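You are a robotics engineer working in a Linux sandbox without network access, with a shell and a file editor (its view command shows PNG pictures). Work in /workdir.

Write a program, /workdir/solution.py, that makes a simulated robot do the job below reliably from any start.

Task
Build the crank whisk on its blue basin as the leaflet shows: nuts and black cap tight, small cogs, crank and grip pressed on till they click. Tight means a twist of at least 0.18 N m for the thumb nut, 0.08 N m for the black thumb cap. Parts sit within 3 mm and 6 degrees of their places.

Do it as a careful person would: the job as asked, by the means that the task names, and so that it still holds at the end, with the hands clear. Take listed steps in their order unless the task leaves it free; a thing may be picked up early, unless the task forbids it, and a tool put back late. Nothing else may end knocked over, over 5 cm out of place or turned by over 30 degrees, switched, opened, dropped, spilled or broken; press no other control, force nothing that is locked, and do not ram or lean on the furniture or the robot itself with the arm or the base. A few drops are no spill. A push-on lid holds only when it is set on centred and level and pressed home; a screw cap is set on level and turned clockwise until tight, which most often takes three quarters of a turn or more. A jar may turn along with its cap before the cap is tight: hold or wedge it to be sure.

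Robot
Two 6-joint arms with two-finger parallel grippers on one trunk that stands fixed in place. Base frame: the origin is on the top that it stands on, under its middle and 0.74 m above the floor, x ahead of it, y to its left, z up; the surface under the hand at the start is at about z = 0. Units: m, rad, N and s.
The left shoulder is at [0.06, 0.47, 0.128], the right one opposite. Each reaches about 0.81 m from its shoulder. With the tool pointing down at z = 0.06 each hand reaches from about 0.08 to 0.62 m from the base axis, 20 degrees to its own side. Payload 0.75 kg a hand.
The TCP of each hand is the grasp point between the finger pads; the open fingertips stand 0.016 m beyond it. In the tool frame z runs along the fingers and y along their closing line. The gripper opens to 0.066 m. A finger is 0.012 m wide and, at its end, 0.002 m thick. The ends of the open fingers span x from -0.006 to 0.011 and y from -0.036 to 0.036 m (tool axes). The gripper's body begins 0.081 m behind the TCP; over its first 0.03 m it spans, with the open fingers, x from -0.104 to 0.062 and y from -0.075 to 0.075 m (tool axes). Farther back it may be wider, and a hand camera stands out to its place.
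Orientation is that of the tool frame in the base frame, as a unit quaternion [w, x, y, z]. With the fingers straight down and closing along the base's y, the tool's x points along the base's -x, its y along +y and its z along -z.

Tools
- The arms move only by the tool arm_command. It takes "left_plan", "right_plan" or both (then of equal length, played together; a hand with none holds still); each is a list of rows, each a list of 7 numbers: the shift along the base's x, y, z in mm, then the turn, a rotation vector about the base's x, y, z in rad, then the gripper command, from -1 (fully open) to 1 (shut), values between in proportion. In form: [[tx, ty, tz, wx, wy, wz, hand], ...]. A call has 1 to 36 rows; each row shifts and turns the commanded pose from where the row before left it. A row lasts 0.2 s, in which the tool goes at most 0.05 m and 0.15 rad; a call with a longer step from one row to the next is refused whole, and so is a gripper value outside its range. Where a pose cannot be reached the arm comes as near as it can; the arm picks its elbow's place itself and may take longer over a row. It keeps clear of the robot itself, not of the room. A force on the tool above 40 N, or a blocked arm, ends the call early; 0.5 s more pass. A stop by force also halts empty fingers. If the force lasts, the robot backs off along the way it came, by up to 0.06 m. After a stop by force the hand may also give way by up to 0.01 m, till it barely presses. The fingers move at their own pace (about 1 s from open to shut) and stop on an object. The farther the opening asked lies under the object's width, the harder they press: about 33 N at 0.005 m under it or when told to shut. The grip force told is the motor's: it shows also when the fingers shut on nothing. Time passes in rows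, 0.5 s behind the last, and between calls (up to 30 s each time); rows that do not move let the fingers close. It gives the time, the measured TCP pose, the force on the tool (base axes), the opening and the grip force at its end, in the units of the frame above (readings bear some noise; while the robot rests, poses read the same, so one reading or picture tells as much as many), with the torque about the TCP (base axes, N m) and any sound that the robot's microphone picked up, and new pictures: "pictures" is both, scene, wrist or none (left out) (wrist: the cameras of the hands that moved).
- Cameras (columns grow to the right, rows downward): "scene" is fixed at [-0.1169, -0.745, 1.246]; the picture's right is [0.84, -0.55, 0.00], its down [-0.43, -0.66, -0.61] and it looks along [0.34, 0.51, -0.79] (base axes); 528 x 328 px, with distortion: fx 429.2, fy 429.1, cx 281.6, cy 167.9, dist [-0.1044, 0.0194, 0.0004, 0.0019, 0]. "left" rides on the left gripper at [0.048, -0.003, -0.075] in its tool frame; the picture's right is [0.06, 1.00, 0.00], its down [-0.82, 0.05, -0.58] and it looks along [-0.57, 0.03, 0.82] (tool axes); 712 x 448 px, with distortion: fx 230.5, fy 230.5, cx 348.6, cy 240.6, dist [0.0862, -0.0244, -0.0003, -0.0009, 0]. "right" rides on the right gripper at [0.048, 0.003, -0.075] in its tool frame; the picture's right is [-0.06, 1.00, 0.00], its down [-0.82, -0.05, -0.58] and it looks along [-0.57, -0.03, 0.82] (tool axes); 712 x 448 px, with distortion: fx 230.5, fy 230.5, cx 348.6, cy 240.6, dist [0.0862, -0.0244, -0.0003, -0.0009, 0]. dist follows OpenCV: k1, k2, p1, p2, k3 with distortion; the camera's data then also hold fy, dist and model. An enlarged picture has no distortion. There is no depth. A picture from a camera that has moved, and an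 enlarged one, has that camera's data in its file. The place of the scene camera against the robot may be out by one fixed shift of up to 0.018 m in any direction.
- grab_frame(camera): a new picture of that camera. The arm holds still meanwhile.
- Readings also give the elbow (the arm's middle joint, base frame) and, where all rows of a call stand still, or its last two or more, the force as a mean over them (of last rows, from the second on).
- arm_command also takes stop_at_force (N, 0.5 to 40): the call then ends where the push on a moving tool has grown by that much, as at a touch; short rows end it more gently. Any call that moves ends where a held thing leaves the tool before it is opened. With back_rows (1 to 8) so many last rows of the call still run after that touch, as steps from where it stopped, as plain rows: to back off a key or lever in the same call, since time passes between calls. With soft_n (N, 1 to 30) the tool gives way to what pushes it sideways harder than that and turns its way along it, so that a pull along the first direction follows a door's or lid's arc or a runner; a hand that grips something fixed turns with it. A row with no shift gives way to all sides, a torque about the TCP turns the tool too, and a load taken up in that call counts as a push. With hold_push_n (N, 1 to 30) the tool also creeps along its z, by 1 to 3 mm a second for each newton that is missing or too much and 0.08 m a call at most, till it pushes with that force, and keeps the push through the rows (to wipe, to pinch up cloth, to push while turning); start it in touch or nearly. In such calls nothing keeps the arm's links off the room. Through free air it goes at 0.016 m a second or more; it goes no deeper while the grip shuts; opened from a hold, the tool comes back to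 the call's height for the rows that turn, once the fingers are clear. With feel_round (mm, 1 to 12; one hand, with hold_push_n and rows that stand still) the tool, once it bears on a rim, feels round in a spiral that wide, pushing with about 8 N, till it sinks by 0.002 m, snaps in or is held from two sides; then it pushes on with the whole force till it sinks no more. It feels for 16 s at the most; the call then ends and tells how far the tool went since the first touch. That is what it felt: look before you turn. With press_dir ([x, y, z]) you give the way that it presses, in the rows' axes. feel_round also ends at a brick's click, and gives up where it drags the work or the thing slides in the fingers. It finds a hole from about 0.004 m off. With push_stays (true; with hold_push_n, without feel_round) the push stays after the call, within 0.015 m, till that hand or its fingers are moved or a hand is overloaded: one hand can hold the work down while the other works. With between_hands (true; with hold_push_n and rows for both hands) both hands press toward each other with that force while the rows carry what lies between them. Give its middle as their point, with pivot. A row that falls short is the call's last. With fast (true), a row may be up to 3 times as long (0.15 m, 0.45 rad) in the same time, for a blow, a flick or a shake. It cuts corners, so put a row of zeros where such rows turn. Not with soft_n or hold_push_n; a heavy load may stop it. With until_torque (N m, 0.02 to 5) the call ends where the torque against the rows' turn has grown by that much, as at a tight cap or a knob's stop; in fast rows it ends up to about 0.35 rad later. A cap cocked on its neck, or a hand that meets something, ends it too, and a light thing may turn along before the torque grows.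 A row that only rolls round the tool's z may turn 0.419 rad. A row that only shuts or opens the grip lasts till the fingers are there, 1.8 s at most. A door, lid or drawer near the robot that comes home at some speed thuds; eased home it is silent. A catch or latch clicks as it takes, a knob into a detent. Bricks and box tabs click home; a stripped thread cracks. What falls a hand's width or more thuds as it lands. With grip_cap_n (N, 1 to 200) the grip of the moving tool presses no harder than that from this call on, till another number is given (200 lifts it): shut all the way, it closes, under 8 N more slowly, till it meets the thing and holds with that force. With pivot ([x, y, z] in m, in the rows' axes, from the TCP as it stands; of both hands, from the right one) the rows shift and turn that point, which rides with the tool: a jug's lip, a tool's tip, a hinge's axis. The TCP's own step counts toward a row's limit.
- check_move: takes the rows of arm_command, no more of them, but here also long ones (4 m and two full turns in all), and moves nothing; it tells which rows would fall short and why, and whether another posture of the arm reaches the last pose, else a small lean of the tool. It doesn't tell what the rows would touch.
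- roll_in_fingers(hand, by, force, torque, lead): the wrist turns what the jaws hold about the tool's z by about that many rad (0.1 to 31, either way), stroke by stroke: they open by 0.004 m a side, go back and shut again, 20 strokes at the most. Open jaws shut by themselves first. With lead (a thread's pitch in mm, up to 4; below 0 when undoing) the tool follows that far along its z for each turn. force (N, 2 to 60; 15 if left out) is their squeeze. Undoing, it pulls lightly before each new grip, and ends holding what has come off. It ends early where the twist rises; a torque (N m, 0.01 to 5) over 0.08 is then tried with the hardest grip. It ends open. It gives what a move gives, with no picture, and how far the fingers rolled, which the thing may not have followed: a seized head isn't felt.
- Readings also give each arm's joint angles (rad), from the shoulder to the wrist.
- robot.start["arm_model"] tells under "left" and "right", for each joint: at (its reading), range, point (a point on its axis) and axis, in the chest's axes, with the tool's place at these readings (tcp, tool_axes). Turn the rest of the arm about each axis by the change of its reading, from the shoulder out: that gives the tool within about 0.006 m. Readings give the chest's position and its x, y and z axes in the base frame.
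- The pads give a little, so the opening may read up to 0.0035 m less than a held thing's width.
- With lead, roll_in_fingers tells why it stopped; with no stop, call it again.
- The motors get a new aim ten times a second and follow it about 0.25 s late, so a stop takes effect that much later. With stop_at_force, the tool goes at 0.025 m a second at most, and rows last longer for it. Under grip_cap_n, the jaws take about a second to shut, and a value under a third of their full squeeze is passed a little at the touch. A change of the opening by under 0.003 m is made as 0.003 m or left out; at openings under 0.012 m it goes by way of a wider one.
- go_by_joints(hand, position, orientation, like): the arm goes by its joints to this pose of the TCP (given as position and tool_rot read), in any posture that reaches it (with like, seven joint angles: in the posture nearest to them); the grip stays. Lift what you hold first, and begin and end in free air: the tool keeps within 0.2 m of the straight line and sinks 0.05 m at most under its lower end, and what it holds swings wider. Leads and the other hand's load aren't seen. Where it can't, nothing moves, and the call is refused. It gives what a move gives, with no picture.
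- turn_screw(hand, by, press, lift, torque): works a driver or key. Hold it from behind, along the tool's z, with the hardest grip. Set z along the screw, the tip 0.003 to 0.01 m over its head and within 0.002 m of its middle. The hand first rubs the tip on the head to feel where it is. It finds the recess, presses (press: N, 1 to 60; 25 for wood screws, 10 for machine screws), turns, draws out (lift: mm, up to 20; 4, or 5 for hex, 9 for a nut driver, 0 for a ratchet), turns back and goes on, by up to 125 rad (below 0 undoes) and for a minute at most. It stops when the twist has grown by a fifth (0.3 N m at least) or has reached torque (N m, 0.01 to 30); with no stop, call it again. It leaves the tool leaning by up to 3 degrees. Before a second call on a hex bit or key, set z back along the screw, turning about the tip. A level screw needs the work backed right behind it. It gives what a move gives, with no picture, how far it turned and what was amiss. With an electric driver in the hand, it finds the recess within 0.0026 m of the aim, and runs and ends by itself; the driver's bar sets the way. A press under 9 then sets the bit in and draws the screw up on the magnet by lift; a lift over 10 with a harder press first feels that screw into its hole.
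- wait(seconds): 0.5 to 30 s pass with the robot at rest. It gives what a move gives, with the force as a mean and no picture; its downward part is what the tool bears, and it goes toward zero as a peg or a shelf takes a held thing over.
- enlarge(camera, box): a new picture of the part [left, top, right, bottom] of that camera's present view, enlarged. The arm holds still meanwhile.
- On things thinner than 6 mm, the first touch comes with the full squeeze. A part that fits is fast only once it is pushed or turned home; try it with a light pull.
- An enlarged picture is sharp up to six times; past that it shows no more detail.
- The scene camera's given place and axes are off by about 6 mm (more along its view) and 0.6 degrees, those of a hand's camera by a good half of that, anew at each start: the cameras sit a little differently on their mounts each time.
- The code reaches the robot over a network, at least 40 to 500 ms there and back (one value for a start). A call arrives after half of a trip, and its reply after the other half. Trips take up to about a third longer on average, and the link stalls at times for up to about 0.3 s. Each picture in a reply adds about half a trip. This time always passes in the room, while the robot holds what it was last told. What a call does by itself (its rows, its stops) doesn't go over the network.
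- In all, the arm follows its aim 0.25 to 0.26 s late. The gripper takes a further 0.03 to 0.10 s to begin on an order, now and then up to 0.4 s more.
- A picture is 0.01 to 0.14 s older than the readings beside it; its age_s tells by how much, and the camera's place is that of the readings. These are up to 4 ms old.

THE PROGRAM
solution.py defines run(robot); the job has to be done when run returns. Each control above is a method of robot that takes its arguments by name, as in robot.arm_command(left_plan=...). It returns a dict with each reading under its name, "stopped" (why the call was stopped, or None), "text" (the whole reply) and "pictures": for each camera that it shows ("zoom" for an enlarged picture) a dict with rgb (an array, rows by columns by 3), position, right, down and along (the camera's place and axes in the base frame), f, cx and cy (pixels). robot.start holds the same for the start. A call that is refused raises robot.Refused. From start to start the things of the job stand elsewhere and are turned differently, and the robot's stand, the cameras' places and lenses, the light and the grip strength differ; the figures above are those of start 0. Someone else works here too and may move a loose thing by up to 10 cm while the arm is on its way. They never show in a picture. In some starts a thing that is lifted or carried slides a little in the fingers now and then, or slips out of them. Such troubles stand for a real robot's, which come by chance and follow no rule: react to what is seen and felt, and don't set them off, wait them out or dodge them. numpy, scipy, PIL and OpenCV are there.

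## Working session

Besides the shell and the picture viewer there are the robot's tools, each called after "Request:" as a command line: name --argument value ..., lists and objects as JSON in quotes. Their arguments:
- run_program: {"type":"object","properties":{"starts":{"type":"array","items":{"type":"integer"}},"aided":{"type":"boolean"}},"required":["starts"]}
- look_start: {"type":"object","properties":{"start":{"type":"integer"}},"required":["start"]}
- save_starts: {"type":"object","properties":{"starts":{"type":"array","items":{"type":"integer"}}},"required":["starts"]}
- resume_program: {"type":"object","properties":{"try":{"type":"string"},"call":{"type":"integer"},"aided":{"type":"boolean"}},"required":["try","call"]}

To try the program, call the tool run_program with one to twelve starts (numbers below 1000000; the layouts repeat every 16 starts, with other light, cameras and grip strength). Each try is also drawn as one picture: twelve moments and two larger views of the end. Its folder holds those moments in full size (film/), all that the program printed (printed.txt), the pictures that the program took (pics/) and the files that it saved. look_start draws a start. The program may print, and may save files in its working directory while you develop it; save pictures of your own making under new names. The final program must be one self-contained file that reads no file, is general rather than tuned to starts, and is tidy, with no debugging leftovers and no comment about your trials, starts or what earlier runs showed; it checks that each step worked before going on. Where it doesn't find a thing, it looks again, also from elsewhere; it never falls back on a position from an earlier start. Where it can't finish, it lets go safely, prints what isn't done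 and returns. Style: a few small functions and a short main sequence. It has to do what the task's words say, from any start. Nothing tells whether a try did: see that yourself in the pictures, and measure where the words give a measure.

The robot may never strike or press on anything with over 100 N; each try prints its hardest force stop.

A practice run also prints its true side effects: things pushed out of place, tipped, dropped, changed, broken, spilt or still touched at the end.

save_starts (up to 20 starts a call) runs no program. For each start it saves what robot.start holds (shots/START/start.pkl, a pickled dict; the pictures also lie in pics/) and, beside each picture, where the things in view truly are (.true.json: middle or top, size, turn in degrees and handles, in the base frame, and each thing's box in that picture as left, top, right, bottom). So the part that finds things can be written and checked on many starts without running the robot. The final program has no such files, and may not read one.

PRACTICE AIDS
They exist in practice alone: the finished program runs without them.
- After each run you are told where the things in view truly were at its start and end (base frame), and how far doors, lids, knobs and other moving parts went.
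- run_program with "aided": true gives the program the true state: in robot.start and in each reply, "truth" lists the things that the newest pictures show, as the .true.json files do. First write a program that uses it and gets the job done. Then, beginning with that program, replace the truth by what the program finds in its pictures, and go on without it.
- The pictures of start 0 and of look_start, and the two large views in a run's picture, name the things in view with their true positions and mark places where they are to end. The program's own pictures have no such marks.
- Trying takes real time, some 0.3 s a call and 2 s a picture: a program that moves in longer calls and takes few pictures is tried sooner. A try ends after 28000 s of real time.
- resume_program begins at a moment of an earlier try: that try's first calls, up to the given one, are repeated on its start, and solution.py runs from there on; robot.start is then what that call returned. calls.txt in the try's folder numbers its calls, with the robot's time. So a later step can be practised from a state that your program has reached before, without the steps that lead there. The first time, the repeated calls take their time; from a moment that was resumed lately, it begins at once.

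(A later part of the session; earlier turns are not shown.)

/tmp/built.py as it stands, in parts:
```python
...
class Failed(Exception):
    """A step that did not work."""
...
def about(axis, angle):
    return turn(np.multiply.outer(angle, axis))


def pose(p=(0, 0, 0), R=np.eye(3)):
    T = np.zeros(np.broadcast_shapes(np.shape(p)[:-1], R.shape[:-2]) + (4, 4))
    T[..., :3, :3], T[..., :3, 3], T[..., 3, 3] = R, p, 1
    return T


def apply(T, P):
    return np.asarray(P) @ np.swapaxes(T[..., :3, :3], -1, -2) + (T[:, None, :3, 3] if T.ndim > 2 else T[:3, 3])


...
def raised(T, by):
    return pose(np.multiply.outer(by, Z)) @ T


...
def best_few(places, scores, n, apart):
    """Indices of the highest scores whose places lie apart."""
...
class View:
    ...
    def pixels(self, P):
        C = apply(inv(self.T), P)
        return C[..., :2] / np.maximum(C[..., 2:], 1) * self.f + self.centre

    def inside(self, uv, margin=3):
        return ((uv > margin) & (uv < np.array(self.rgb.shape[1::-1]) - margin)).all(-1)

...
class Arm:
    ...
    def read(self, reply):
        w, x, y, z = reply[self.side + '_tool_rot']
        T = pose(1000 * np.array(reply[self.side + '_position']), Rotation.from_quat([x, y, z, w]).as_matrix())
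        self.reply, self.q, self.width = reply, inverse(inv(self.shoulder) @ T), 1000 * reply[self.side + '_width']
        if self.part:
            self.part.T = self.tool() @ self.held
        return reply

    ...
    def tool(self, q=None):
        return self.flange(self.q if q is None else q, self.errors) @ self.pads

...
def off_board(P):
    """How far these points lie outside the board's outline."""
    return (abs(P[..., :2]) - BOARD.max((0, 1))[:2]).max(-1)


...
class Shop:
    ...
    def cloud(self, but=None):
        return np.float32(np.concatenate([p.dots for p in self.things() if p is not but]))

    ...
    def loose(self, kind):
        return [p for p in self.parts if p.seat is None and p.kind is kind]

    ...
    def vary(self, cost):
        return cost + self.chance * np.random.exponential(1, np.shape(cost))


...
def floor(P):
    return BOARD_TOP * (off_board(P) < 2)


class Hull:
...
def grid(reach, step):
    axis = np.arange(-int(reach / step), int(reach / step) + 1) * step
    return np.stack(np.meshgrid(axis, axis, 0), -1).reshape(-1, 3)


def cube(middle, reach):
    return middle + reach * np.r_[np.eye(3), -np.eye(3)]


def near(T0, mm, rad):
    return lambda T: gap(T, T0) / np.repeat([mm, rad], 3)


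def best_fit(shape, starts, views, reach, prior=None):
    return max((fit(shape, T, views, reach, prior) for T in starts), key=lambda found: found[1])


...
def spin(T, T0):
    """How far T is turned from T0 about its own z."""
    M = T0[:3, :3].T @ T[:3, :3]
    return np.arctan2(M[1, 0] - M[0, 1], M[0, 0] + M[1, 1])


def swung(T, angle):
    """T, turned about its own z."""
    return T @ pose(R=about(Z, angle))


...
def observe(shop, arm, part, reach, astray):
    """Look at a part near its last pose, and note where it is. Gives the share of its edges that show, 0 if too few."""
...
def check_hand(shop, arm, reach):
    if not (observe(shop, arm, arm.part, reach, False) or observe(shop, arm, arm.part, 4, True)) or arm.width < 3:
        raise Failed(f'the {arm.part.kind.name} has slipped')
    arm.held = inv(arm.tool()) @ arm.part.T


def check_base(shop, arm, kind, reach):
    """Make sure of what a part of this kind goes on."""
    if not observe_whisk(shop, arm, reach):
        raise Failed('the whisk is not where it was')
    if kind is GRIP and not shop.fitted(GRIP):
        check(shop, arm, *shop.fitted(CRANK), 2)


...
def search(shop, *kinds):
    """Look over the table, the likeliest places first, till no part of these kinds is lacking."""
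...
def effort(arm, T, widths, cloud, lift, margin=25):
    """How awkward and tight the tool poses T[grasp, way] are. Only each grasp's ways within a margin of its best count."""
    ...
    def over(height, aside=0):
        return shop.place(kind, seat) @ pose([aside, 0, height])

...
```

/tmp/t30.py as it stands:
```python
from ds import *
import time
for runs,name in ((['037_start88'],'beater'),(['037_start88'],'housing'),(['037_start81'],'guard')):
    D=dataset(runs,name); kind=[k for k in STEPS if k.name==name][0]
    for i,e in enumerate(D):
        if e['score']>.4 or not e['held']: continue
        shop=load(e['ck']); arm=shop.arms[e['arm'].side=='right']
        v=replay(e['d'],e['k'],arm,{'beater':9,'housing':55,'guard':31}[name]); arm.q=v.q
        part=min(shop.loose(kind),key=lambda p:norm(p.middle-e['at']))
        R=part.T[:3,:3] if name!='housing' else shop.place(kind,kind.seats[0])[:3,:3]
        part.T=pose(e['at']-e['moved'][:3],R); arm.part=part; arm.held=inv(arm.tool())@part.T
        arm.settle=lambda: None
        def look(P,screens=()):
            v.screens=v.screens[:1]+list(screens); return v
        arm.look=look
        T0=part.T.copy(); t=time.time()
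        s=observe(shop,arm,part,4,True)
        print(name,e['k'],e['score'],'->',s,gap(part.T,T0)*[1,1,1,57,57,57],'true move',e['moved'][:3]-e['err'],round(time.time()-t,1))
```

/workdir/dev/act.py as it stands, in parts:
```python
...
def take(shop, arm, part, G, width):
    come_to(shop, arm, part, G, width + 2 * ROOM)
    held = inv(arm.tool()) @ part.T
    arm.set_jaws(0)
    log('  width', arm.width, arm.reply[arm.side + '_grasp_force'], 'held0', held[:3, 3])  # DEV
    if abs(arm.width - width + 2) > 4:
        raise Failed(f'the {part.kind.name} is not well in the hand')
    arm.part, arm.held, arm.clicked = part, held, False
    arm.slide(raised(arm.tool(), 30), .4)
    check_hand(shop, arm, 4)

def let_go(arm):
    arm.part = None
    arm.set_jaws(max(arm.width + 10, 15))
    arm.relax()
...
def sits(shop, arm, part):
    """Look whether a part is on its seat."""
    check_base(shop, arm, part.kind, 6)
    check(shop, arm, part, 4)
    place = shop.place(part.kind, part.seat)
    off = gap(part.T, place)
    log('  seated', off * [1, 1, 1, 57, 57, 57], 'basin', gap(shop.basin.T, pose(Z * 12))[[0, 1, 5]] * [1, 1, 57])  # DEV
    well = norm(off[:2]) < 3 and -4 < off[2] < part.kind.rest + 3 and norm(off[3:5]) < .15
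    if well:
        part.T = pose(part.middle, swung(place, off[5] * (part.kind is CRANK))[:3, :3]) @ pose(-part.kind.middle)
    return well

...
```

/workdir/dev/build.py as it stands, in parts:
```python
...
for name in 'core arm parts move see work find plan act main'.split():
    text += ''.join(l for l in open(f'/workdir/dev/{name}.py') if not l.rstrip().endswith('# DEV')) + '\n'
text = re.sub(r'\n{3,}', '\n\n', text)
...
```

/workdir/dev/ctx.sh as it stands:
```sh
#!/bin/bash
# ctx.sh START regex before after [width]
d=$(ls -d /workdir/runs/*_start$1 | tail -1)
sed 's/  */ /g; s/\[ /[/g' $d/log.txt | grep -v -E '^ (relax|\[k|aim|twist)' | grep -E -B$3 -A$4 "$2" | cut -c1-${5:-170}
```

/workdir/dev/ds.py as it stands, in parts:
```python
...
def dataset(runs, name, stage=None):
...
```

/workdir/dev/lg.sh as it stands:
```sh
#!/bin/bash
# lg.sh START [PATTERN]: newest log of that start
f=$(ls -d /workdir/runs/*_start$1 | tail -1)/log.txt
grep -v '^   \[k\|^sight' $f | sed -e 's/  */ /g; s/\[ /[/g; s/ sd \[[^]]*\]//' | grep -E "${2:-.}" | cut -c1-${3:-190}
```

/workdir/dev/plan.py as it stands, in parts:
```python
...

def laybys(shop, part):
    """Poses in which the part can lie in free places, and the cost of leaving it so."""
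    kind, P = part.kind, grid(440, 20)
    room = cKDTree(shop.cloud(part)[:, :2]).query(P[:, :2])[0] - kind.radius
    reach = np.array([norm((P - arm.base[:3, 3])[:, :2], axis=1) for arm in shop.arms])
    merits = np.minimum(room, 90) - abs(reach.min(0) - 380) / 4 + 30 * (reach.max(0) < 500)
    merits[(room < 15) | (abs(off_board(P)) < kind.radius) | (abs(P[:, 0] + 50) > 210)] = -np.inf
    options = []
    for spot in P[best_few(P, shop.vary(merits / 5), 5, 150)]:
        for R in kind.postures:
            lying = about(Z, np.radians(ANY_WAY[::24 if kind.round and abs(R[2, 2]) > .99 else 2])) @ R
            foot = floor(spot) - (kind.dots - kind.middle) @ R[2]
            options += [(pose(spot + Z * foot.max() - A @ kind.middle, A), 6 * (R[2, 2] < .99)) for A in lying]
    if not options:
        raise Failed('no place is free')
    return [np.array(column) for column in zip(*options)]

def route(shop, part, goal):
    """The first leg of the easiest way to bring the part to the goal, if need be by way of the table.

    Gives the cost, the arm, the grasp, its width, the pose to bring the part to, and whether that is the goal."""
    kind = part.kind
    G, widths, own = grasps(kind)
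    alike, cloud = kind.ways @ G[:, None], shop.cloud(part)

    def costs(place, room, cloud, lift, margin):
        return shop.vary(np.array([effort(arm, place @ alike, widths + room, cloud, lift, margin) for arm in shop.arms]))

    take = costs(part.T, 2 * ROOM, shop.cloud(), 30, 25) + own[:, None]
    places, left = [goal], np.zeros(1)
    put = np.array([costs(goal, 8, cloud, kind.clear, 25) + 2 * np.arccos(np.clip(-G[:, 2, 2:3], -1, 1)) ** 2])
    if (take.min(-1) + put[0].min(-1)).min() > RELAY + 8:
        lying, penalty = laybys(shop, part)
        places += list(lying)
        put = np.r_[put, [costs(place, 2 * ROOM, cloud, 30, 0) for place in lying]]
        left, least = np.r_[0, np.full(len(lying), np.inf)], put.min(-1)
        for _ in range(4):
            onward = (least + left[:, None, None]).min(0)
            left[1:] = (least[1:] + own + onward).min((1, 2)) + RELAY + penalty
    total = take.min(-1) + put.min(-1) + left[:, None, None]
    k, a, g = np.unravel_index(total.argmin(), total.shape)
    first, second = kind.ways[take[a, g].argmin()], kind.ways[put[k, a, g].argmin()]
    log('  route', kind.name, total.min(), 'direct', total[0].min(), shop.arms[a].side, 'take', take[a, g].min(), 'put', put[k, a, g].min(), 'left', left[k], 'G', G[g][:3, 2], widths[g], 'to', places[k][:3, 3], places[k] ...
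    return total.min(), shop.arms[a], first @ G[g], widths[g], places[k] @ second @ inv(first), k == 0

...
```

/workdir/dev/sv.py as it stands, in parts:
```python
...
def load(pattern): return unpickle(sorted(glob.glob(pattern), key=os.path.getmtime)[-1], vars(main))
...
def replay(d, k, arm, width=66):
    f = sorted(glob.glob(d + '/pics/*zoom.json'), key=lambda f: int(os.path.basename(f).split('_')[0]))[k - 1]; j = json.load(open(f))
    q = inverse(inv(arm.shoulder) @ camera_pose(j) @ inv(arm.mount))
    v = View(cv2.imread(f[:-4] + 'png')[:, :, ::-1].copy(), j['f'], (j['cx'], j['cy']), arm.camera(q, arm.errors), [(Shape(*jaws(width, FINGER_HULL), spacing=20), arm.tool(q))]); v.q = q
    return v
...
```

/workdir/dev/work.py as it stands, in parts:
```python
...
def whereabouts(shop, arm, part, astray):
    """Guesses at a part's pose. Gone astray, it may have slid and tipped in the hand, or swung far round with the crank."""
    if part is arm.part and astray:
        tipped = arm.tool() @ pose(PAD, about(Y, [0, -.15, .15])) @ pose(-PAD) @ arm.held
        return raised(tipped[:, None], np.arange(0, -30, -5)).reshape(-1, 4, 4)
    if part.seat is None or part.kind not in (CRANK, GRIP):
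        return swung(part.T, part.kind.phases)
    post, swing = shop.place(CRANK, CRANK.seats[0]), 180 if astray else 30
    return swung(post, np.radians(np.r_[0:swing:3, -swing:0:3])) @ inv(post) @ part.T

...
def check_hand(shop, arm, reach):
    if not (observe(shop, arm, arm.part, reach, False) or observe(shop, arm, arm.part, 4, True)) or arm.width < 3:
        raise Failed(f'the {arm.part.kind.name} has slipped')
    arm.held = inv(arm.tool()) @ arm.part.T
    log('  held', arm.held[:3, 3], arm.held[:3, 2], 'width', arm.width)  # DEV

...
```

View /tmp/m.png

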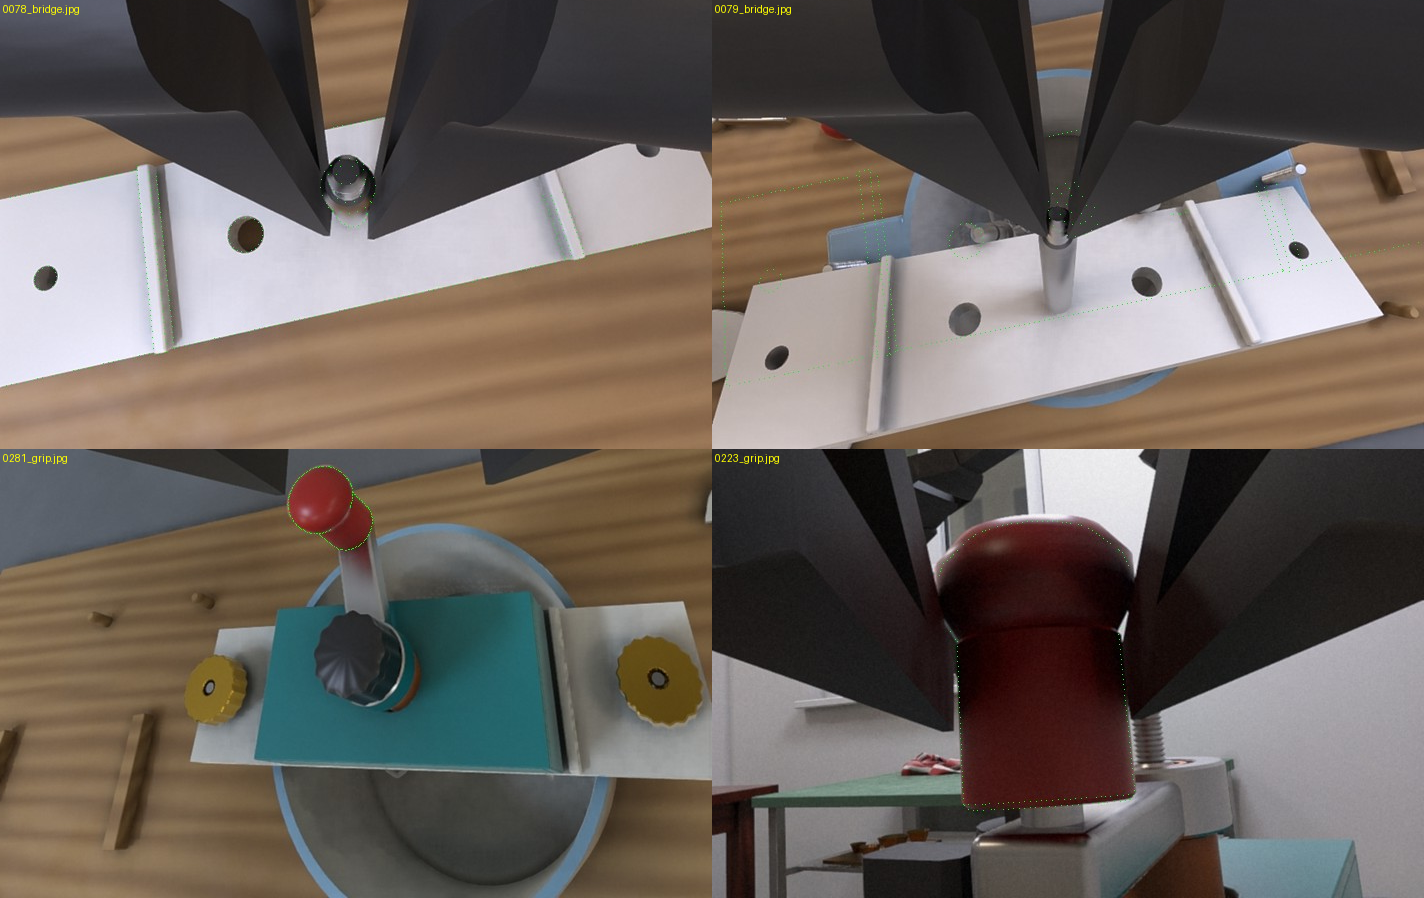

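```bash
cd /workdir; cat > dev/ed.py <<'E'
def sub(f, a, b):
    f = '/workdir/dev/' + f + '.py'; s = open(f).read(); assert s.count(a) == 1, (f, a, s.count(a)); open(f, 'w').write(s.replace(a, b))
def between(f, a, b, new):
    f = '/workdir/dev/' + f + '.py'; s = open(f).read(); i, j = s.index(a), s.index(b); open(f, 'w').write(s[:i] + new + s[j:])
E
cat > /tmp/e.py <<'E'
from ed import *
sub('work', '''        tipped = arm.tool() @ pose(PAD, about(Y, [0, -.15, .15])) @ pose(-PAD) @ arm.held
        return raised(tipped[:, None], np.arange(0, -30, -5)).reshape(-1, 4, 4)
''', '''        pads = arm.tool() @ pose(PAD)
        tips = pads @ pose(R=about(Y, .14 * np.r_[0:6, -5:0])) @ inv(pads)
        return (tips[:, None] @ raised(part.T, np.arange(0, -40, -6))).reshape(-1, 4, 4)
''')
sub('work', "observe(shop, arm, arm.part, 4, True)", "observe(shop, arm, arm.part, 6, True)")
sub('act', "well = norm(off[:2]) < 3 and", "well = norm(off[:2]) < 4.5 and")
sub('act', '''    check_hand(shop, arm, 4)
    check_base(shop, arm, kind, 6)
''', '''    check_hand(shop, arm, 4)
    if effort(arm, (over(0) @ inv(arm.held))[None, None], np.round([arm.width]), shop.cloud(part), kind.narrow) > 1e3:
        raise Failed(f'the {kind.name} cannot be set on as it lies in the hand')
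    check_base(shop, arm, kind, 6)
''')
between('plan', 'def laybys', 'def route', '''def free_spots(shop, radius, others):
    """A few places with room for a thing of that radius, well within reach and off the board's edge."""
    P = grid(440, 20)
    room, edge = others.query(P[:, :2])[0] - radius, abs(off_board(P)) - radius
    reach = np.array([norm((P - arm.base[:3, 3])[:, :2], axis=1) for arm in shop.arms])
    merits = np.minimum(room, 90) - abs(reach.min(0) - 380) / 4 + 30 * (reach.max(0) < 500)
    merits += 3 * np.minimum(room - 15, 0) + 3 * np.minimum(edge, 0) - 1e3 * (abs(P[:, 0] + 50) > 210)
    return P[best_few(P, shop.vary(merits / 5), 5, 150)]

def laybys(shop, part):
    """Poses in which the part can lie in free places, and the cost of leaving it so."""
    kind, others, options = part.kind, cKDTree(shop.cloud(part)[:, :2]), []
    for spot in free_spots(shop, kind.radius, others):
        for R in kind.postures:
            for A in about(Z, np.radians(ANY_WAY[::24 if kind.round and abs(R[2, 2]) > .99 else 2])) @ R:
                dots = spot + (kind.dots - kind.middle) @ A.T
                if others.query(dots[:, :2])[0].min() > 15 and not np.ptp(floor(dots)):
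                    options.append((pose(spot + Z * (floor(spot) - dots[:, 2].min()) - A @ kind.middle, A), 6 * (R[2, 2] < .99)))
    if not options:
        raise Failed('no place is free')
    return [np.array(column) for column in zip(*options)]

''')
E
dev/py /tmp/e.py; cat > /tmp/t31.py <<'E'
from ds import *
import time
for d in sorted(glob.glob('/workdir/runs/038_*')+glob.glob('/workdir/runs/037_start[89][124]')):
    n=re.search(r'CK searched call (\d+)',open(d+'/log.txt').read())[1]
    shop=load(d+f'/ck/*_{n}.pkl'); out=[]
    for kind in (BRIDGE,HOUSING,GUARD,BEATER,NUT):
        t=time.time(); part=shop.loose(kind)[0]
        try: T,c=laybys(shop,part); out.append((kind.name,len(T),int((c==0).sum()),len(np.unique(apply(T,kind.middle)[:,:2].round(),axis=0)),round(time.time()-t,1)))
        except Failed: out.append((kind.name,0))
    print(d[-8:],out)
E
dev/py /tmp/t31.py; sed -i "s/(\['037_start88'\],'beater'),/(['038_start89'],'bridge'),(['037_start88'],'beater'),/; s/{'beater':9,/{'bridge':5,'beater':9,/; s/if name!='housing'/if name not in ('housing','bridge')/; s/part,4,True/part,6,True/; s/if e\['score'\]>.4 or not e\['held'\]/if e['score']>.4/" /tmp/t30.py; dev/py /tmp/t30.py
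```

```text
_start81 [('bridge', 116, 12, 66, 0.3), ('housing', 320, 46, 124, 0.2), ('guard', 263, 42, 263, 0.3), ('beater', 66, 5, 66, 0.1), ('thumb nut', 130, 5, 130, 0.1)]
_start82 [('bridge', 84, 6, 51, 0.3), ('housing', 352, 56, 130, 0.2), ('guard', 257, 42, 257, 0.3), ('beater', 56, 5, 56, 0.1), ('thumb nut', 130, 5, 130, 0.1)]
_start94 [('bridge', 92, 8, 52, 0.3), ('housing', 344, 52, 130, 0.2), ('guard', 260, 42, 260, 0.3), ('beater', 67, 5, 67, 0.1), ('thumb nut', 130, 5, 130, 0.1)]
start102 [('bridge', 98, 8, 58, 0.2), ('housing', 332, 50, 126, 0.2), ('guard', 239, 37, 239, 0.3), ('beater', 68, 5, 68, 0.0), ('thumb nut', 130, 5, 130, 0.0)]
start106 [('bridge', 106, 10, 61, 0.3), ('housing', 348, 54, 130, 0.2), ('guard', 203, 34, 203, 0.2), ('beater', 70, 5, 70, 0.1), ('thumb nut', 130, 5, 130, 0.0)]
start108 [('bridge', 84, 8, 50, 0.2), ('housing', 344, 52, 130, 0.2), ('guard', 236, 36, 236, 0.4), ('beater', 70, 5, 70, 0.1), ('thumb nut', 112, 4, 112, 0.1)]
_start88 [('bridge', 102, 10, 61, 0.3), ('housing', 360, 60, 130, 0.2), ('guard', 288, 46, 288, 0.3), ('beater', 67, 5, 67, 0.1), ('thumb nut', 130, 5, 130, 0.1)]
_start89 [('bridge', 126, 14, 71, 0.3), ('housing', 336, 48, 130, 0.2), ('guard', 252, 40, 252, 0.4), ('beater', 65, 5, 65, 0.1), ('thumb nut', 130, 5, 130, 0.1)]
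_start95 [('bridge', 106, 10, 60, 0.2), ('housing', 296, 38, 120, 0.2), ('guard', 217, 36, 217, 0.2), ('beater', 57, 5, 57, 0.1), ('thumb nut', 130, 5, 130, 0.0)]
_start96 [('bridge', 116, 10, 70, 0.3), ('housing', 352, 56, 130, 0.2), ('guard', 267, 43, 267, 0.2), ('beater', 70, 5, 70, 0.1), ('thumb nut', 130, 5, 130, 0.1)]
_start99 [('bridge', 60, 4, 38, 0.2), ('housing', 296, 38, 118, 0.2), ('guard', 252, 39, 252, 0.3), ('beater', 62, 5, 62, 0.1), ('thumb nut', 130, 5, 130, 0.0)]
bridge 79 0.1 -> 0.8095766268771165 [ 30.35  -9.62 -25.99  -6.08 -23.84  -0.31] true move [ 16.35  -5.29 -29.76] 0.4
bridge 80 0.13 -> 0.7963319754848311 [ 30.09  -9.67 -26.09  -6.06 -23.84  -0.31] true move [ 17.07  -5.02 -29.88] 0.3
beater 58 0.17 -> 0.7442226452781273 [  0.28  -2.33 -28.82  -1.02   0.32   0.  ] true move [  0.82  -1.24 -29.  ] 0.3
beater 64 0.22 -> 0.7453313621606332 [  1.49   0.1  -18.63   0.11  -0.26  -0.  ] true move [ -0.31   2.81 -18.83] 0.3
housing 209 0.39 -> 0.6333403713240536 [ 0.41  5.76 -1.51  3.18  0.31  0.1 ] true move [ 0.96  3.83 -3.11] 0.4
guard 280 0.14 -> 0.670326809812382 [  0.89  -3.2  -29.48  -0.05  -0.02  -0.32] true move [ -1.5   -0.05 -26.69] 0.3
```

```bash
cd /workdir; sed -n '/INSTALL thumb cap/,/CRANK off/p' runs/038_start95/log.txt | grep "TIGHTEN\|stroke\|aim\|see thumb" | tr -s ' ' | sed 's/at \[.*| //; s/tilt.*//' | cut -c1-100 | tail -30 | paste - - - | cut -c1-200; dev/ctx.sh 96 "FAILED install Failed\('the whisk" 6 3 170;  dev/ctx.sh 96 "FAILED install Failed\('the crank" 4 6 170
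```

```text
 see thumb cap 0.91 err [ 0.4 -0.52 -0.22] 	 see thumb cap 0.96 err [ 0.23 -0.58 -0.59] 	TIGHTEN right 21 [-0.17 0.19 -0.97]
 see thumb cap 0.71 err [-1.41 0.44 -0.19] 	 see thumb cap 0.74 err [-1.88 -0.03 -0.46] 	 aim 1 0.37 above 0.539
 aim 0 0.483 above 0.518	 stroke 1.329 25.5 [ -4.56 -2.81 8.32 -4.89 -12.54 -4.5 ] [0.43, -0.2, 0.23]	 see thumb cap 0.73 err [-1.83 -0.87 -0.78] 
 aim 2 0.158 above -1.191	 stroke 1.333 25.8 [-2.55 3.32 -4.13 -1.49 -3.42 -3.46] [0.59, -0.2, 0.18]	 see thumb cap 0.71 err [-1.87 -0.66 -0.09] 
 aim 2 0.501 above -0.974	 stroke 1.335 25.8 [ -4.15 -4.51 8.87 -5.3 -14.16 0.44] [0.54, -0.25, 0.21]	 see thumb cap 0.72 err [-1.88 -0.7 -0.48] 
 aim 4 0.929 above 0.76	 stroke 1.329 25.5 [ -1.72 -10.37 18.93 -6.64 -24.37 -3.59] [0.51, -0.23, 0.18]	 see thumb cap 0.72 err [-0.93 0.05 -0.96] 
 aim 2 0.507 above -1.23	 stroke 1.336 24.3 [-6.63 4.3 -2.72 -0.64 -1.36 5.35] [0.69, -0.09, 0.21]	 see thumb cap 0.69 err [-1.88 -0.11 -0.45] 
 aim 4 0.985 above -1.713	 stroke 1.325 25.5 [-1.81 -0.58 6.41 -1.05 -9.34 -7.96] [0.39, -0.07, 0.21]	 see thumb cap 0.69 err [-1.76 0.29 -0.91] 
 aim 1 0.402 above -0.208	 stroke 1.335 25.8 [-1.53 0.27 3.81 -4.11 -7.91 -1.26] [0.62, -0.07, 0.22]	 see thumb cap 0.67 err [-1.58 0.11 -0.21] 
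 aim 1 0.588 above -1.266	 stroke 0.188 25.8 [ -87.07 -194.25 331.46 223.17 -338.58 -1150.56] [-0.01, 0.02, 0.32]	 see thumb cap 0.7 err [-1.77 -0.78 -0.42] 
 lower 8 [-0.71 -0.65 17.37 -0.58 0.15 0.21] lead [-3. -39. -17. -3. 0. -0.]
 see thumb nut 0.78 at [2.96 -92.43 135.84] moved [-0.01 0.14 0.09 0.78 0.02 13.15] | err [1.03 0.43 -0.41] tilt 1.2/1 yaw -65.0
 held [-4.52 0.38 16.88] [0.74 0. -0.67] width 25.1
 see thumb nut 0.76 at [2.99 -93.98 137.42] moved [-0.02 0. 0.01 -0.09 0.09 -6.69] | err [1.06 0.01 0.17] tilt 0.5/0 yaw -65.0
 held [-4.52 0.4 16.88] [0.74 -0. -0.67] width 25.1
 see whisk 0.13 at [2.07 7.94 -0.19] moved [2.25 4.79 -0.35 -0.14 0.03 0.05] | err [2.1 -6.91 -0.29] tilt 0.1/0 yaw -85.0
FAILED install Failed('the whisk is not where it was') 999.6 call 657 
 travel left [-74.62 469.74 319.13] spare 2.361 top 319.127
 travel right [10.26 -97.53 305.24] spare 5.0 top 328.204
 see whisk 0.58 at [0.38 15.19 0.02] moved [0.56 12.03 -0.14 -0.22 -0.34 3.05] | err [0.01 0.41 -0.08] tilt 0.4/0 yaw -85.0
 route crank 7.122 direct 7.122 right take 5.216 put 1.906 left 0.0 G [-0.37 0.1 -0.92] 28 to [3.64 10.62 156.75] [0. 0. 1.]
 travel right [-116.38 -298.75 66.36] spare 5.0 top 222.832
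 see crank 0.03 at [-98.48 -311.76 20.06] moved [1.31 2.08 6.61 0.2 0.63 3.95] | err [-65.05 10.3 7.9 ] tilt 0.0/0 yaw 147.0
 see crank 0.04 at [-98.69 -311.24 20.32] moved [1.11 2.6 6.87 0.21 0.65 2.91] | err [-65.07 11.22 8.16] tilt 0.0/0 yaw 147.0
FAILED install Failed('the crank is not where it was') 1582.0 call 1081 
 travel right [-81.97 -55.68 301.14] spare 5.0 top 302.772
 see whisk 0.66 at [3.12 10.18 -0.5 ] moved [-0.52 -0.44 0.24 -0.02 0.25 0.04] | err [0.38 -0.8 -0.6 ] tilt 0.3/0 yaw -85.0
 travel right [-157.85 -343.77 317.79] spare 5.0 top 324.35
SCAN [-121.7 -295.26 0. ] right 1601.0
 spot [-49. -315. 20.] [79. 59.] ('crank', 0.73, 1.74, 1.3, 1.0, array([-55., -312., 28.]), '| err [0.8 0.49 0.91] tilt 0.8/0 yaw 147.0')
 route crank 7.287 direct 7.287 right take 5.807 put 1.48 left 0.0 G [-0.38 0. -0.92] 28 to [3.59 10.22 157. ] [0. 0. 1.]
```

```bash
cd /workdir; for d in runs/038_*; do echo "$d $(grep -c 'lower [1-9]' $d/log.txt) catches; aim8: $(grep -c 'aim 8' $d/log.txt)/$(grep -c ' aim ' $d/log.txt); maxcatch $(grep ' lower ' $d/log.txt | awk '{if($2>m)m=$2}END{print m+0}'); twist: $(grep -B1 ' stroke' $d/log.txt | grep twist | sed 's/.*, //; s/]//' | tr '\n' ' ') press: $(grep '  press.*True' $d/log.txt | awk '{printf "%s ",$2}')"; done
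```

```text
runs/038_start102 20 catches; aim8: 2/90; maxcatch 4; twist: 0.56 0.45 0.26  press: 12 22 22 22 
runs/038_start106 20 catches; aim8: 0/100; maxcatch 8; twist: 0.42 0.45 0.2  press: 22 22 22 22 
runs/038_start108 6 catches; aim8: 1/81; maxcatch 2; twist: 0.41 0.43 0.42  press: 22 22 22 22 
runs/038_start88 18 catches; aim8: 2/92; maxcatch 4; twist: 0.41 0.4 0.21  press: 22 22 22 22 
runs/038_start89 0 catches; aim8: 0/11; maxcatch 0; twist:  press: 
runs/038_start95 34 catches; aim8: 1/104; maxcatch 8; twist: 0.54 0.52 0.32  press: 22 22 22 22 
runs/038_start96 78 catches; aim8: 2/104; maxcatch 8; twist: 0.36 0.5 0.35  press: 22 22 22 22 
runs/038_start99 12 catches; aim8: 1/91; maxcatch 4; twist: 0.4 0.46 0.37  press: 22 22 22 22 
```

```bash
cd /workdir; for d in runs/037_* runs/038_*; do awk -v d=${d#runs/} '/^INSTALL/{k=$2 ($3 ~ /^[a-z]/ ? $3 : "")} / lower /{s=$0; gsub(/[][]/," ",s); split(s,a," "); if(a[2]==8||a[2]==4) printf "%s %s c%s h%s (%s,%s) | ", d, k, a[2], a[5], a[3], a[4]} END{print ""}' $d/log.txt; done | sed 's/0[0-9][0-9]_start[0-9]* //2g' | cut -c1-420; dev/ctx.sh 96 "FAILED install Failed\('the whisk" 42 0 150 | grep -v "held" | head -30
```

```text
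037_start88 bridge c4 h14.34 (0.28,-1.09) | bridge c4 h10.74 (1.57,-1.82) | bridge c4 h10.73 (1.76,-1.82) | 
037_start89 grip c4 h23.06 (0.01,-1.75) | grip c4 h21.01 (0.12,-2.32) | grip c4 h20.98 (0.51,-2.25) | grip c8 h21.63 (-1.35,-0.74) | guard c4 h33.62 (1.26,-0.79) | guard c8 h36.34 (-1.72,-0.34) | guard c4 h35.4 (-0.57,-0.82) | guard c4 h32.7 (-0.09,-0.71) | guard c4 h32.01 (-0.68,-1.21) | guard c4 h32.09 (-0.41,-1.23) | guard c4 h31.91 (0.34,-0.17) | guard c4 h31.65 (0.53,0.3) | guard c8 h33.74 (-0.78,0.67) | guard c
037_start94 bridge c4 h25.74 (1.04,-1.03) | bridge c4 h25.11 (0.85,-1.53) | bridge c4 h25.1 (0.64,-1.63) | bridge c4 h25.1 (0.64,-1.63) | bridge c4 h13.89 (0.14,-0.75) | bridge c4 h11.36 (0.84,-1.75) | bridge c4 h11.34 (0.96,-1.65) | bridge c8 h13.07 (-1.39,0.39) | bridge c4 h10.13 (0.2,-1.05) | bridge c4 h10.24 (0.28,-1.27) | bridge c8 h11.43 (-1.1,-0.64) | 

038_start102 housing c4 h20.76 (0.42,-1.31) | housing c4 h21.66 (1.55,-1.66) | housing c4 h19.04 (1.56,-1.53) | housing c4 h17.16 (2.05,-1.41) | 
038_start106 bridge c4 h11.06 (0.15,-0.93) | bridge c4 h10.63 (0.67,-1.07) | bridge c4 h10.52 (1.27,-1.36) | bridge c8 h12.2 (-0.98,0.41) | 

038_start88 housing c4 h20.15 (0.08,-1.93) | housing c4 h19.75 (0.97,-0.73) | housing c4 h16.75 (0.58,-1.15) | 

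038_start95 bridge c4 h15.41 (0.04,-0.98) | bridge c4 h14.14 (0.47,-1.09) | bridge c4 h11.76 (0.37,-1.47) | bridge c4 h11.66 (0.37,-1.38) | bridge c4 h11.62 (1.05,-1.35) | bridge c8 h15.21 (-1.95,-0.04) | 
038_start96 thumbnut c4 h21.8 (0.57,-0.86) | thumbnut c4 h18.77 (1.,-1.23) | thumbnut c4 h15.77 (0.57,-1.77) | thumbnut c4 h15.54 (0.57,-1.81) | thumbnut c4 h15.24 (0.98,-1.92) | thumbnut c4 h20.52 (0.68,-1.1) | thumbnut c4 h20. (0.4,-0.88) | thumbnut c4 h14.85 (-0.59,-1.33) | thumbnut c4 h14.55 (-0.44,-2.03) | thumbnut c4 h14.56 (-0.14,-2.43) | thumbnut c4 h14.4 (0.15,-2.91) | thumbnut c8 h18.34 (-0.38,-0.16) | thum
038_start99 bridge c4 h12.99 (-0.39,-1.01) | bridge c4 h10.41 (0.5,-1.4) | bridge c4 h10.29 (0.71,-1.5) | bridge c4 h10.19 (0.92,-1.5) | bridge c4 h9.78 (1.32,-1.91) | 
 lower 2 [-0.67 0.29 24.22 -0.35 0.09 -0.11] lead [1. -43. -0. -8. -13. 8.]
 lower 2 [1.08 0.09 19.58 -0.17 -0.24 -0.05] lead [0. -10. -3. -9. -4. 1.]
 lower 2 [0.98 -0.11 18.67 -0.13 0.09 -0.11] lead [-1. -7. 0. -4. -9. -0.]
 lower 2 [0.54 -1.09 18.63 -0.42 0.16 -0.15] lead [-1. -2. -1. 5. -5. -7.]
 lower 2 [1.25 -1.54 18.16 -0.57 0.29 0.15] lead [-1. 3. -1. 7. -0. -5.]
 lower 0 [-0.19 -1.17 15.76 0.12 -0.29 -0.38] lead [3. 2. -0. 2. 11. -13.]
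 lower 0 [0.11 -1.17 15.76 0.12 -0.29 -0.38] lead [3. 7. 1. 2. 10. -14.]
 lower 1 [-1.92 -1.77 14.47 0.16 0.18 -0.32] lead [5. 6. -1. 16. 14. -21.]
 lower 2 [-1.19 0.15 16.92 -0.17 -0.61 0.29] lead [10. -41. -1. 8. 5. 4.]
 lower 2 [-1.34 0.22 17.04 -0.24 -1.03 -0.06] lead [10. 1. -4. 10. 7. -8.]
 lower 2 [-1.37 0.23 16.93 -0.2 -0.99 -0.16] lead [10. 7. -2. 11. 5. -9.]
 lower 3 [1.48 -0.3 15.43 -0.24 -1.6 -0.16] lead [8. 1. 1. 11. 10. -22.]
 lower 3 [1.98 -0.07 15.41 -0.17 -1.33 0.26] lead [8. 8. 2. 7. 10. -10.]
 lower 4 [0.72 -1.04 20.97 0.02 -0.43 0.31] lead [0. -19. -11. -8. -3. 6.]
 lower 4 [0.48 -2.06 16.16 0.12 -0.31 -0.02] lead [-0. -5. -10. 1. -2. -6.]
 lower 4 [0.84 -2.02 14.62 0.3 0. 0.29] lead [-0. -2. -9. -2. -2. 3.]
 lower 4 [1.04 -2.23 14.63 0.27 -0.03 0.22] lead [-1. 4. -7. -1. -3. 1.]
 lower 0 [-1.93 -3.33 9.67 0.81 -0.02 -0.58] lead [3. -5. -4. 10. 2. -13.]
 lower 0 [-1.86 -3.26 9.69 0.7 0.08 -0.54] lead [3. 1. -5. 15. 3. -15.]
 lower 0 [-1.75 -3.25 9.68 0.73 0.12 -0.46] lead [3. 7. -5. 13. 3. -12.]
 lower 1 [0.04 -2.74 9.3 1.14 -0.37 -0.15] lead [4. 7. -2. 16. 6. -11.]
 lower 2 [-1.08 0.61 13.62 -0.17 -0.53 0.07] lead [6. -34. 5. 8. 3. -11.]
 lower 2 [-0.47 0.86 13.28 0.01 -0.79 0.28] lead [7. 7. 4. -3. 7. -3.]
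 lower 3 [-0.19 -1.02 12.4 -0.53 -1.23 -0.33] lead [6. 2. 4. 11. 8. -24.]
 lower 3 [-0.24 -0.82 12.39 -0.53 -1.08 -0.39] lead [5. 8. 5. 14. 5. -26.]
 lower 4 [0.37 -1.65 18.84 -0.97 -0.02 -0.16] lead [2. -18. -15. -1. -2. 2.]
 lower 4 [2.22 -1.52 12.46 -0.61 0.05 -0.01] lead [0. -5. -15. -1. 3. -2.]
 lower 4 [2.35 -1.85 11.41 -0.35 0.3 -0.04] lead [0. -4. -8. -6. -5. 6.]
 lower 4 [2.66 -3.02 10.86 -0.58 0.23 -0.01] lead [1. -0. -7. -1. 1. 1.]
 lower 4 [2.66 -3.12 10.76 -0.58 0.23 -0.01] lead [1. 6. -6. -1. 1. 1.]
```

```bash
cd /workdir; for s in 88 95 96 99 102 106 108; do f=runs/038_start$s/log.txt; echo "$s cap: $(grep 'see thumb cap' $f | tail -1 | sed 's/.*yaw//') whisk then: $(sed -n '1,/CRANK off/p' $f | grep 'see whisk' | tail -2 | head -1 | sed 's/.*yaw//') nuts: $(awk '/see thumb nut/{y=$NF} /CK done thumb nut/{printf "%s ", y}' $f)"; done; cat runs/038_*/log.txt | grep -o "heard:.*" | sort | uniq -c; cat runs/038_*/log.txt | grep ">>" | sed 's/.*>> [0-9.]* //; s/row [0-9]*/row/g; s/[0-9.]* m and [0-9.]* rad//g' | cut -c1-110 | sort | uniq -c | sort -rn | head -12
```

```text
88 cap:  45.0 whisk then:  -93.0 nuts: -154.0 -47.0 
95 cap:  54.0 whisk then:  -95.0 nuts: -10.0 -133.0 
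96 cap:  80.0 whisk then:  -85.0 nuts: 163.0 -80.0 
99 cap:  177.0 whisk then:  -90.0 nuts: -70.0 -148.0 
102 cap:  142.0 whisk then:  -88.0 nuts: -171.0 -155.0 
106 cap:  18.0 whisk then:  -91.0 nuts: 35.0 -174.0 
108 cap:  166.0 whisk then:  -90.0 nuts: -109.0 -101.0 
     28 heard: snap
     28 heard: snap
     11 stopped in row (left hand): the torque grew by the amount asked; the commanded pose is now the measured one
     10 stopped in row (right hand): the torque grew by the amount asked; the commanded pose is now the measured one
```

```bash
cd /workdir; awk '/INSTALL thumb nut/{on=1} /INSTALL small/{on=0} on' runs/038_start96/log.txt | grep "INSTALL\|TIGHTEN\|stroke\|twist\|see thumb nut\|seated\|FAILED\|>>" | tr -s ' ' | sed 's/moved.*| err//' | cut -c1-130 | awk '/INSTALL/{n++} n==1' | tail -16; dev/lg.sh 96 'see whisk' 200 | sed 's/.*yaw //' | uniq -c | tr -s ' ' | tr '\n' ';'
```

```text
 stroke 2.514 25.1 [ 1.58 -0.13 2.9 0.32 0.91 -6.87] [0.46, 0.06, 0.04]
 see thumb nut 0.77 at [ -3.55 99.45 118.99]  [ 0.46 0.48 -0.26] tilt 0.2/0 yaw -175.0
 seated [-1.05 0.12 2.05 -0.21 0.1 0. ] basin [0.28 2.36 1.63]
 stroke 2.514 27.0 [ 0.22 -2.35 5.02 -2.02 -5.79 -0.85] [-0.1, -0.24, 0.03]
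 see thumb nut 0.79 at [ -3.42 99.92 118.21]  [ 0.59 0.95 -0.04] tilt 0.2/0 yaw -101.0
 seated [-1.06 0.08 1.19 -0.19 0.07 0. ] basin [0.48 2.89 1.67]
 stroke 2.502 25.3 [ 0.73 -0.14 2.95 3.17 -4.76 -10.5 ] [0.02, 0.09, 0.04]
 see thumb nut 0.77 at [ -3.53 99.7 117.45]  [0.49 0.73 0.2 ] tilt 0.2/0 yaw -34.0
 seated [-0.95 0.06 0.41 -0.21 0.11 0. ] basin [0.23 2.68 1.65]
 >> 598.4 stopped in row 23 (left hand): the torque grew by the amount asked; the commanded pose is now the measured one
 twist 0.561 0.029 [0.28, 0.38, 0.35]
 twist 0.586 0.03 [-0.36, -0.1, 0.41]
 twist 0.614 0.027 [0.38, 0.18, 0.36]
 stroke 0.614 25.1 [ 4.15 -2.93 6.28 -0.26 -1.22 -1899.54] [0.38, 0.18, 0.36]
 see thumb nut 0.77 at [ -2.96 99.89 117.02]  [ 1.07 0.92 -0.23] tilt 0.3/0 yaw 163.0
 seated [-1.05 0.06 0.09 -0.19 0.16 0. ] basin [0.75 2.88 1.57]
 11 -90.0; 6 -89.0; 8 -88.0; 9 -85.0; 3 -84.0; 1 -85.0; 1 -86.0; 58 -85.0;
```

```bash
cd /workdir; ls runs/038_start96 runs/038_start96/film | head -30 | tr '\n' ' '; ls runs/038_start96/pics | sed 's/^[0-9]*//' | sort | uniq -c; awk '/INSTALL thumb nut/{n++} n==2' runs/038_start96/log.txt | awk '/INSTALL small/{exit} 1' | grep "route\|travel\|TIGHTEN\|FAILED\|see whisk\|put down" | tr -s ' ' | sed 's/moved.*| err//' | cut -c1-150 | head -24
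```

```text
runs/038_start96: calls.txt ck film film.png k log.txt pics printed.txt solution.py  runs/038_start96/film: 00_0s.png 01_52s.png 02_127s.png 03_205s.png 04_314s.png 05_482s.png 06_752s.png 07_933s.png 08_1153s.png 09_1422s.png 10_1938s.png 11_2163s.png       1 _left.json
      1 _left.png
      1 _right.json
      1 _right.png
      1 _scene.json
      1 _scene.png
    318 _zoom.json
    318 _zoom.png
 route thumb nut 11.778 direct 11.778 left take 9.564 put 2.214 left 0.0 G [-0.61 0. -0.79] 28 to [ 3.42 -94.09 116.94] [0. 0. 1.]
 travel left [-73.68 206.08 55.52] spare 1.022 top 180.811
 travel left [ 3.67 -84.7 204.15] spare 0.163 top 221.704
 see whisk 0.75 at [ 1.67 2.49 -0.09]  [ 1.86 0.47 -0.19] tilt 0.2/0 yaw -88.0
 see whisk 0.64 at [2.01 2.59 0.28]  [2.03 0.59 0.18] tilt 0.0/0 yaw -88.0
 see whisk 0.47 at [-0.03 3.1 0.16]  [ 0.89 -1.87 0.06] tilt 0.1/0 yaw -88.0
 see whisk 0.13 at [ 2.07 7.94 -0.19]  [ 2.1 -6.91 -0.29] tilt 0.1/0 yaw -85.0
FAILED install Failed('the whisk is not where it was') 999.6 call 657 
 travel left [-74.62 469.74 319.13] spare 2.361 top 319.127
 travel right [ 10.26 -97.53 305.24] spare 5.0 top 328.204
 see whisk 0.58 at [ 0.38 15.19 0.02]  [ 0.01 0.41 -0.08] tilt 0.4/0 yaw -85.0
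 travel right [ -75.13 -468.61 320.49] spare 5.0 top 327.084
 travel left [142.78 449.1 46.66] spare 4.535 top 319.028
 put down [-0.59 0.04 -0.64 -0.98 0.99 0.54] 7.094
 travel left [ 83.89 429.24 318.74] spare 5.0 top 318.741
 route thumb nut 6.552 direct 6.552 left take 4.571 put 1.981 left 0.0 G [-0.5 0. -0.87] 28 to [ 8.35 -81.03 117.52] [0. 0. 1.]
 travel left [147.69 468.38 63.6 ] spare 5.0 top 318.311
 travel left [ 7.9 -73.08 209.54] spare 1.162 top 209.539
 see whisk 0.6 at [ 0.44 15.9 -0.61]  [ 0.43 1.1 -0.71] tilt 0.2/0 yaw -85.0
 see whisk 0.79 at [ 0.14 15.95 0.02]  [ 0.14 1.04 -0.08] tilt 0.1/0 yaw -85.0
 see whisk 0.66 at [ 0.44 15.41 -0.89]  [ 0.37 0.71 -0.99] tilt 0.3/0 yaw -85.0
TIGHTEN right 41 [ 0. 0. -1.]
 travel left [-74.62 469.74 319.13] spare 3.209 top 326.026
 travel right [ 9.72 -81.58 183.82] spare 5.0 top 323.622
```

```bash
cd /workdir; cat > /tmp/t32.py <<'E'
from ds import *
D=dataset(['038_start96'],'whisk'); last=None
for e in D:
    if e['stage'] in ('','beater','bridge') or e['score']<.5 or e['k']<108: continue
    v=replay(e['d'],e['k'],e['arm'],40)
    W=pose(e['at']*[1,1,1],about(Z,np.radians(e['yaw']+90)))
    T=W@pose([-1,97,117.3])
    if not v.inside(v.pixels(apply(T,cube(Z*10,13)))).all(): continue
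    A,s,_=best_fit(NUT.shape,swung(T,np.radians(np.arange(0,20,4))),[v],2,near(T,2,.2))
    if s>.6: print(e['k'],e['stage'][-5:],e['arm'].side[0],round(s,2),int(np.degrees(spin(A,W))%20),end=' | ')
E
dev/py /tmp/t32.py; grep -n -A1 "yaw 163" runs/038_start96/log.txt | tail -1
```

```text
108 b nut l 0.73 13 | 110 b nut l 0.79 7 | 112 b nut l 0.76 14 | 114 b nut l 0.75 11 | 129 b nut r 0.8 4 | 172 l cog l 0.76 3 | 174 l cog l 0.8 3 | 176 l cog l 0.73 3 | 198 e cog r 0.73 4 | 200 e cog r 0.78 4 | 216 crank r 0.82 4 | 247 grip r 0.9 2 | 249 grip r 0.78 2 | 251 grip r 0.85 1 | 263 b cap l 0.76 4 | 265 b cap l 0.73 4 | 267 b cap l 0.78 4 | 269 b cap l 0.79 4 | 271 b cap l 0.79 4 | 273 b cap l 0.79 4 | 275 b cap l 0.8 4 | 277 b cap l 0.79 4 | 279 b cap l 0.78 4 | 281 b cap l 0.79 4 | 283 b cap r 0.79 4 | 289 b cap r 0.8 4 | 301 guard r 0.79 4 | 317 guard r 0.78 4 | 415-   [k115]
```

```bash
cd /workdir; cat > /tmp/t33.py <<'E'
from ds import *
for d in sorted(glob.glob('/workdir/runs/03[4578]_*')):
    txt=open(d+'/log.txt').read()
    parts=txt.split('CK done thumb nut')
    if len(parts)<3: continue
    k0=[int(re.findall(r'\[k(\d+)\]',p)[-1])-1 for p in parts[:2]]
    D=dataset([os.path.basename(d)],'whisk'); out=[]
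    for y,kk in zip((97,-97),k0):
        seq=[]
        E=[e for e in D if e['k']>=kk and e['score']>.5]
        for e in E[:6]+E[6::3]:
            v=replay(e['d'],e['k'],e['arm'],40)
            W=pose(e['at'],about(Z,np.radians(e['yaw']+90)))
            T=W@pose([0,y,117.3])
            if not v.inside(v.pixels(apply(T,cube(Z*10,13)))).all(): continue
            A,s,_=best_fit(NUT.shape,swung(T,np.radians(np.arange(0,20,5))),[v],2,near(T,2,.2))
            if s>.68: seq.append((e['k'],np.degrees(spin(A,W))))
        if seq: out.append(f'k{kk}:'+' '.join(f'{int(round((a-seq[0][1]+10)%20-10))}' for k,a in seq)+f' (first k{seq[0][0]})')
    print(d[-8:],' || '.join(out),flush=True)
E
dev/py /tmp/t33.py
```

```text
_start49 k113:0 0 0 -1 -1 (first k113) || k143:0 1 1 0 (first k175)
_start50 k120:0 0 0 1 (first k120) || k150:0 0 1 0 1 (first k150)
_start51 k114:0 1 0 (first k114) || k144:0 0 0 0 (first k144)
_start52 k115:0 2 1 1 (first k115) || k145:0 0 1 1 1 (first k145)
_start53 k128:0 1 0 0 0 0 0 1 (first k128) || k166:0 0 0 0 0 0 -1 0 0 0 0 (first k166)
_start54 k115:0 -1 -1 0 -1 -1 (first k115) || k145:0 2 0 1 (first k145)
_start71 k132:0 0 1 1 1 1 1 1 1 (first k132) || k166:0 -1 -1 0 0 0 -1 0 -1 -1 -1 (first k166)
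_start72 k130:0 0 -1 0 -1 0 -1 0 0 -1 0 0 (first k130) || k174:0 -1 -1 -1 0 0 -1 -2 -1 -2 -1 -1 (first k174)
_start73 k133:0 0 1 0 1 1 1 1 1 1 1 (first k133) || k175:0 0 0 0 -1 -1 0 0 -1 (first k175)
_start75 k135:0 0 1 0 1 0 0 0 0 0 0 0 1 1 (first k135) || k169:0 0 0 0 0 0 0 0 0 0 0 0 0 0 1 (first k169)
_start77 k128:0 0 1 1 1 0 0 -1 1 1 1 0 0 (first k128) || k162:0 0 0 0 1 0 0 0 0 0 0 0 0 (first k162)
_start81 k112:0 -1 -1 -1 0 0 0 (first k112) || k142:0 1 1 0 1 0 0 1 1 0 (first k142)
_start82 k115:0 0 0 0 0 (first k115) || k159:0 1 1 1 1 (first k185)
_start88 k132:0 0 0 (first k132) || k162:0 0 (first k162)
_start89 k114:0 2 -1 (first k114) || k144:0 0 0 (first k144)
_start94 k125:0 -1 -1 -1 0 0 -1 (first k125) || k162:0 0 0 0 0 0 (first k162)
_start95 k116:0 (first k116) || k146:0 (first k146)
start102 k114:0 -1 -1 0 (first k114) || k144:0 1 1 1 1 (first k150)
start106 k123:0 0 1 0 0 0 0 (first k123) || k153:0 4 0 0 0 0 0 0 0 (first k153)
start108 k116:0 0 0 -1 (first k116) || k146:0 0 0 0 -1 -1 0 (first k146)
_start88 k114:0 0 0 0 -1 0 0 0 -1 (first k114) || k144:0 0 0 0 0 0 0 0 0 0 (first k144)
_start95 k123:0 0 0 0 0 0 0 (first k123) || k153:0 0 -1 0 (first k153)
_start96 k114:0 -7 -7 -7 -9 -7 -7 -6 -6 (first k114) || k160:0 0 1 0 0 1 0 0 0 (first k160)
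_start99 k115:0 1 0 0 0 0 (first k115) || k145:0 0 0 0 0 0 0 0 (first k145)
```

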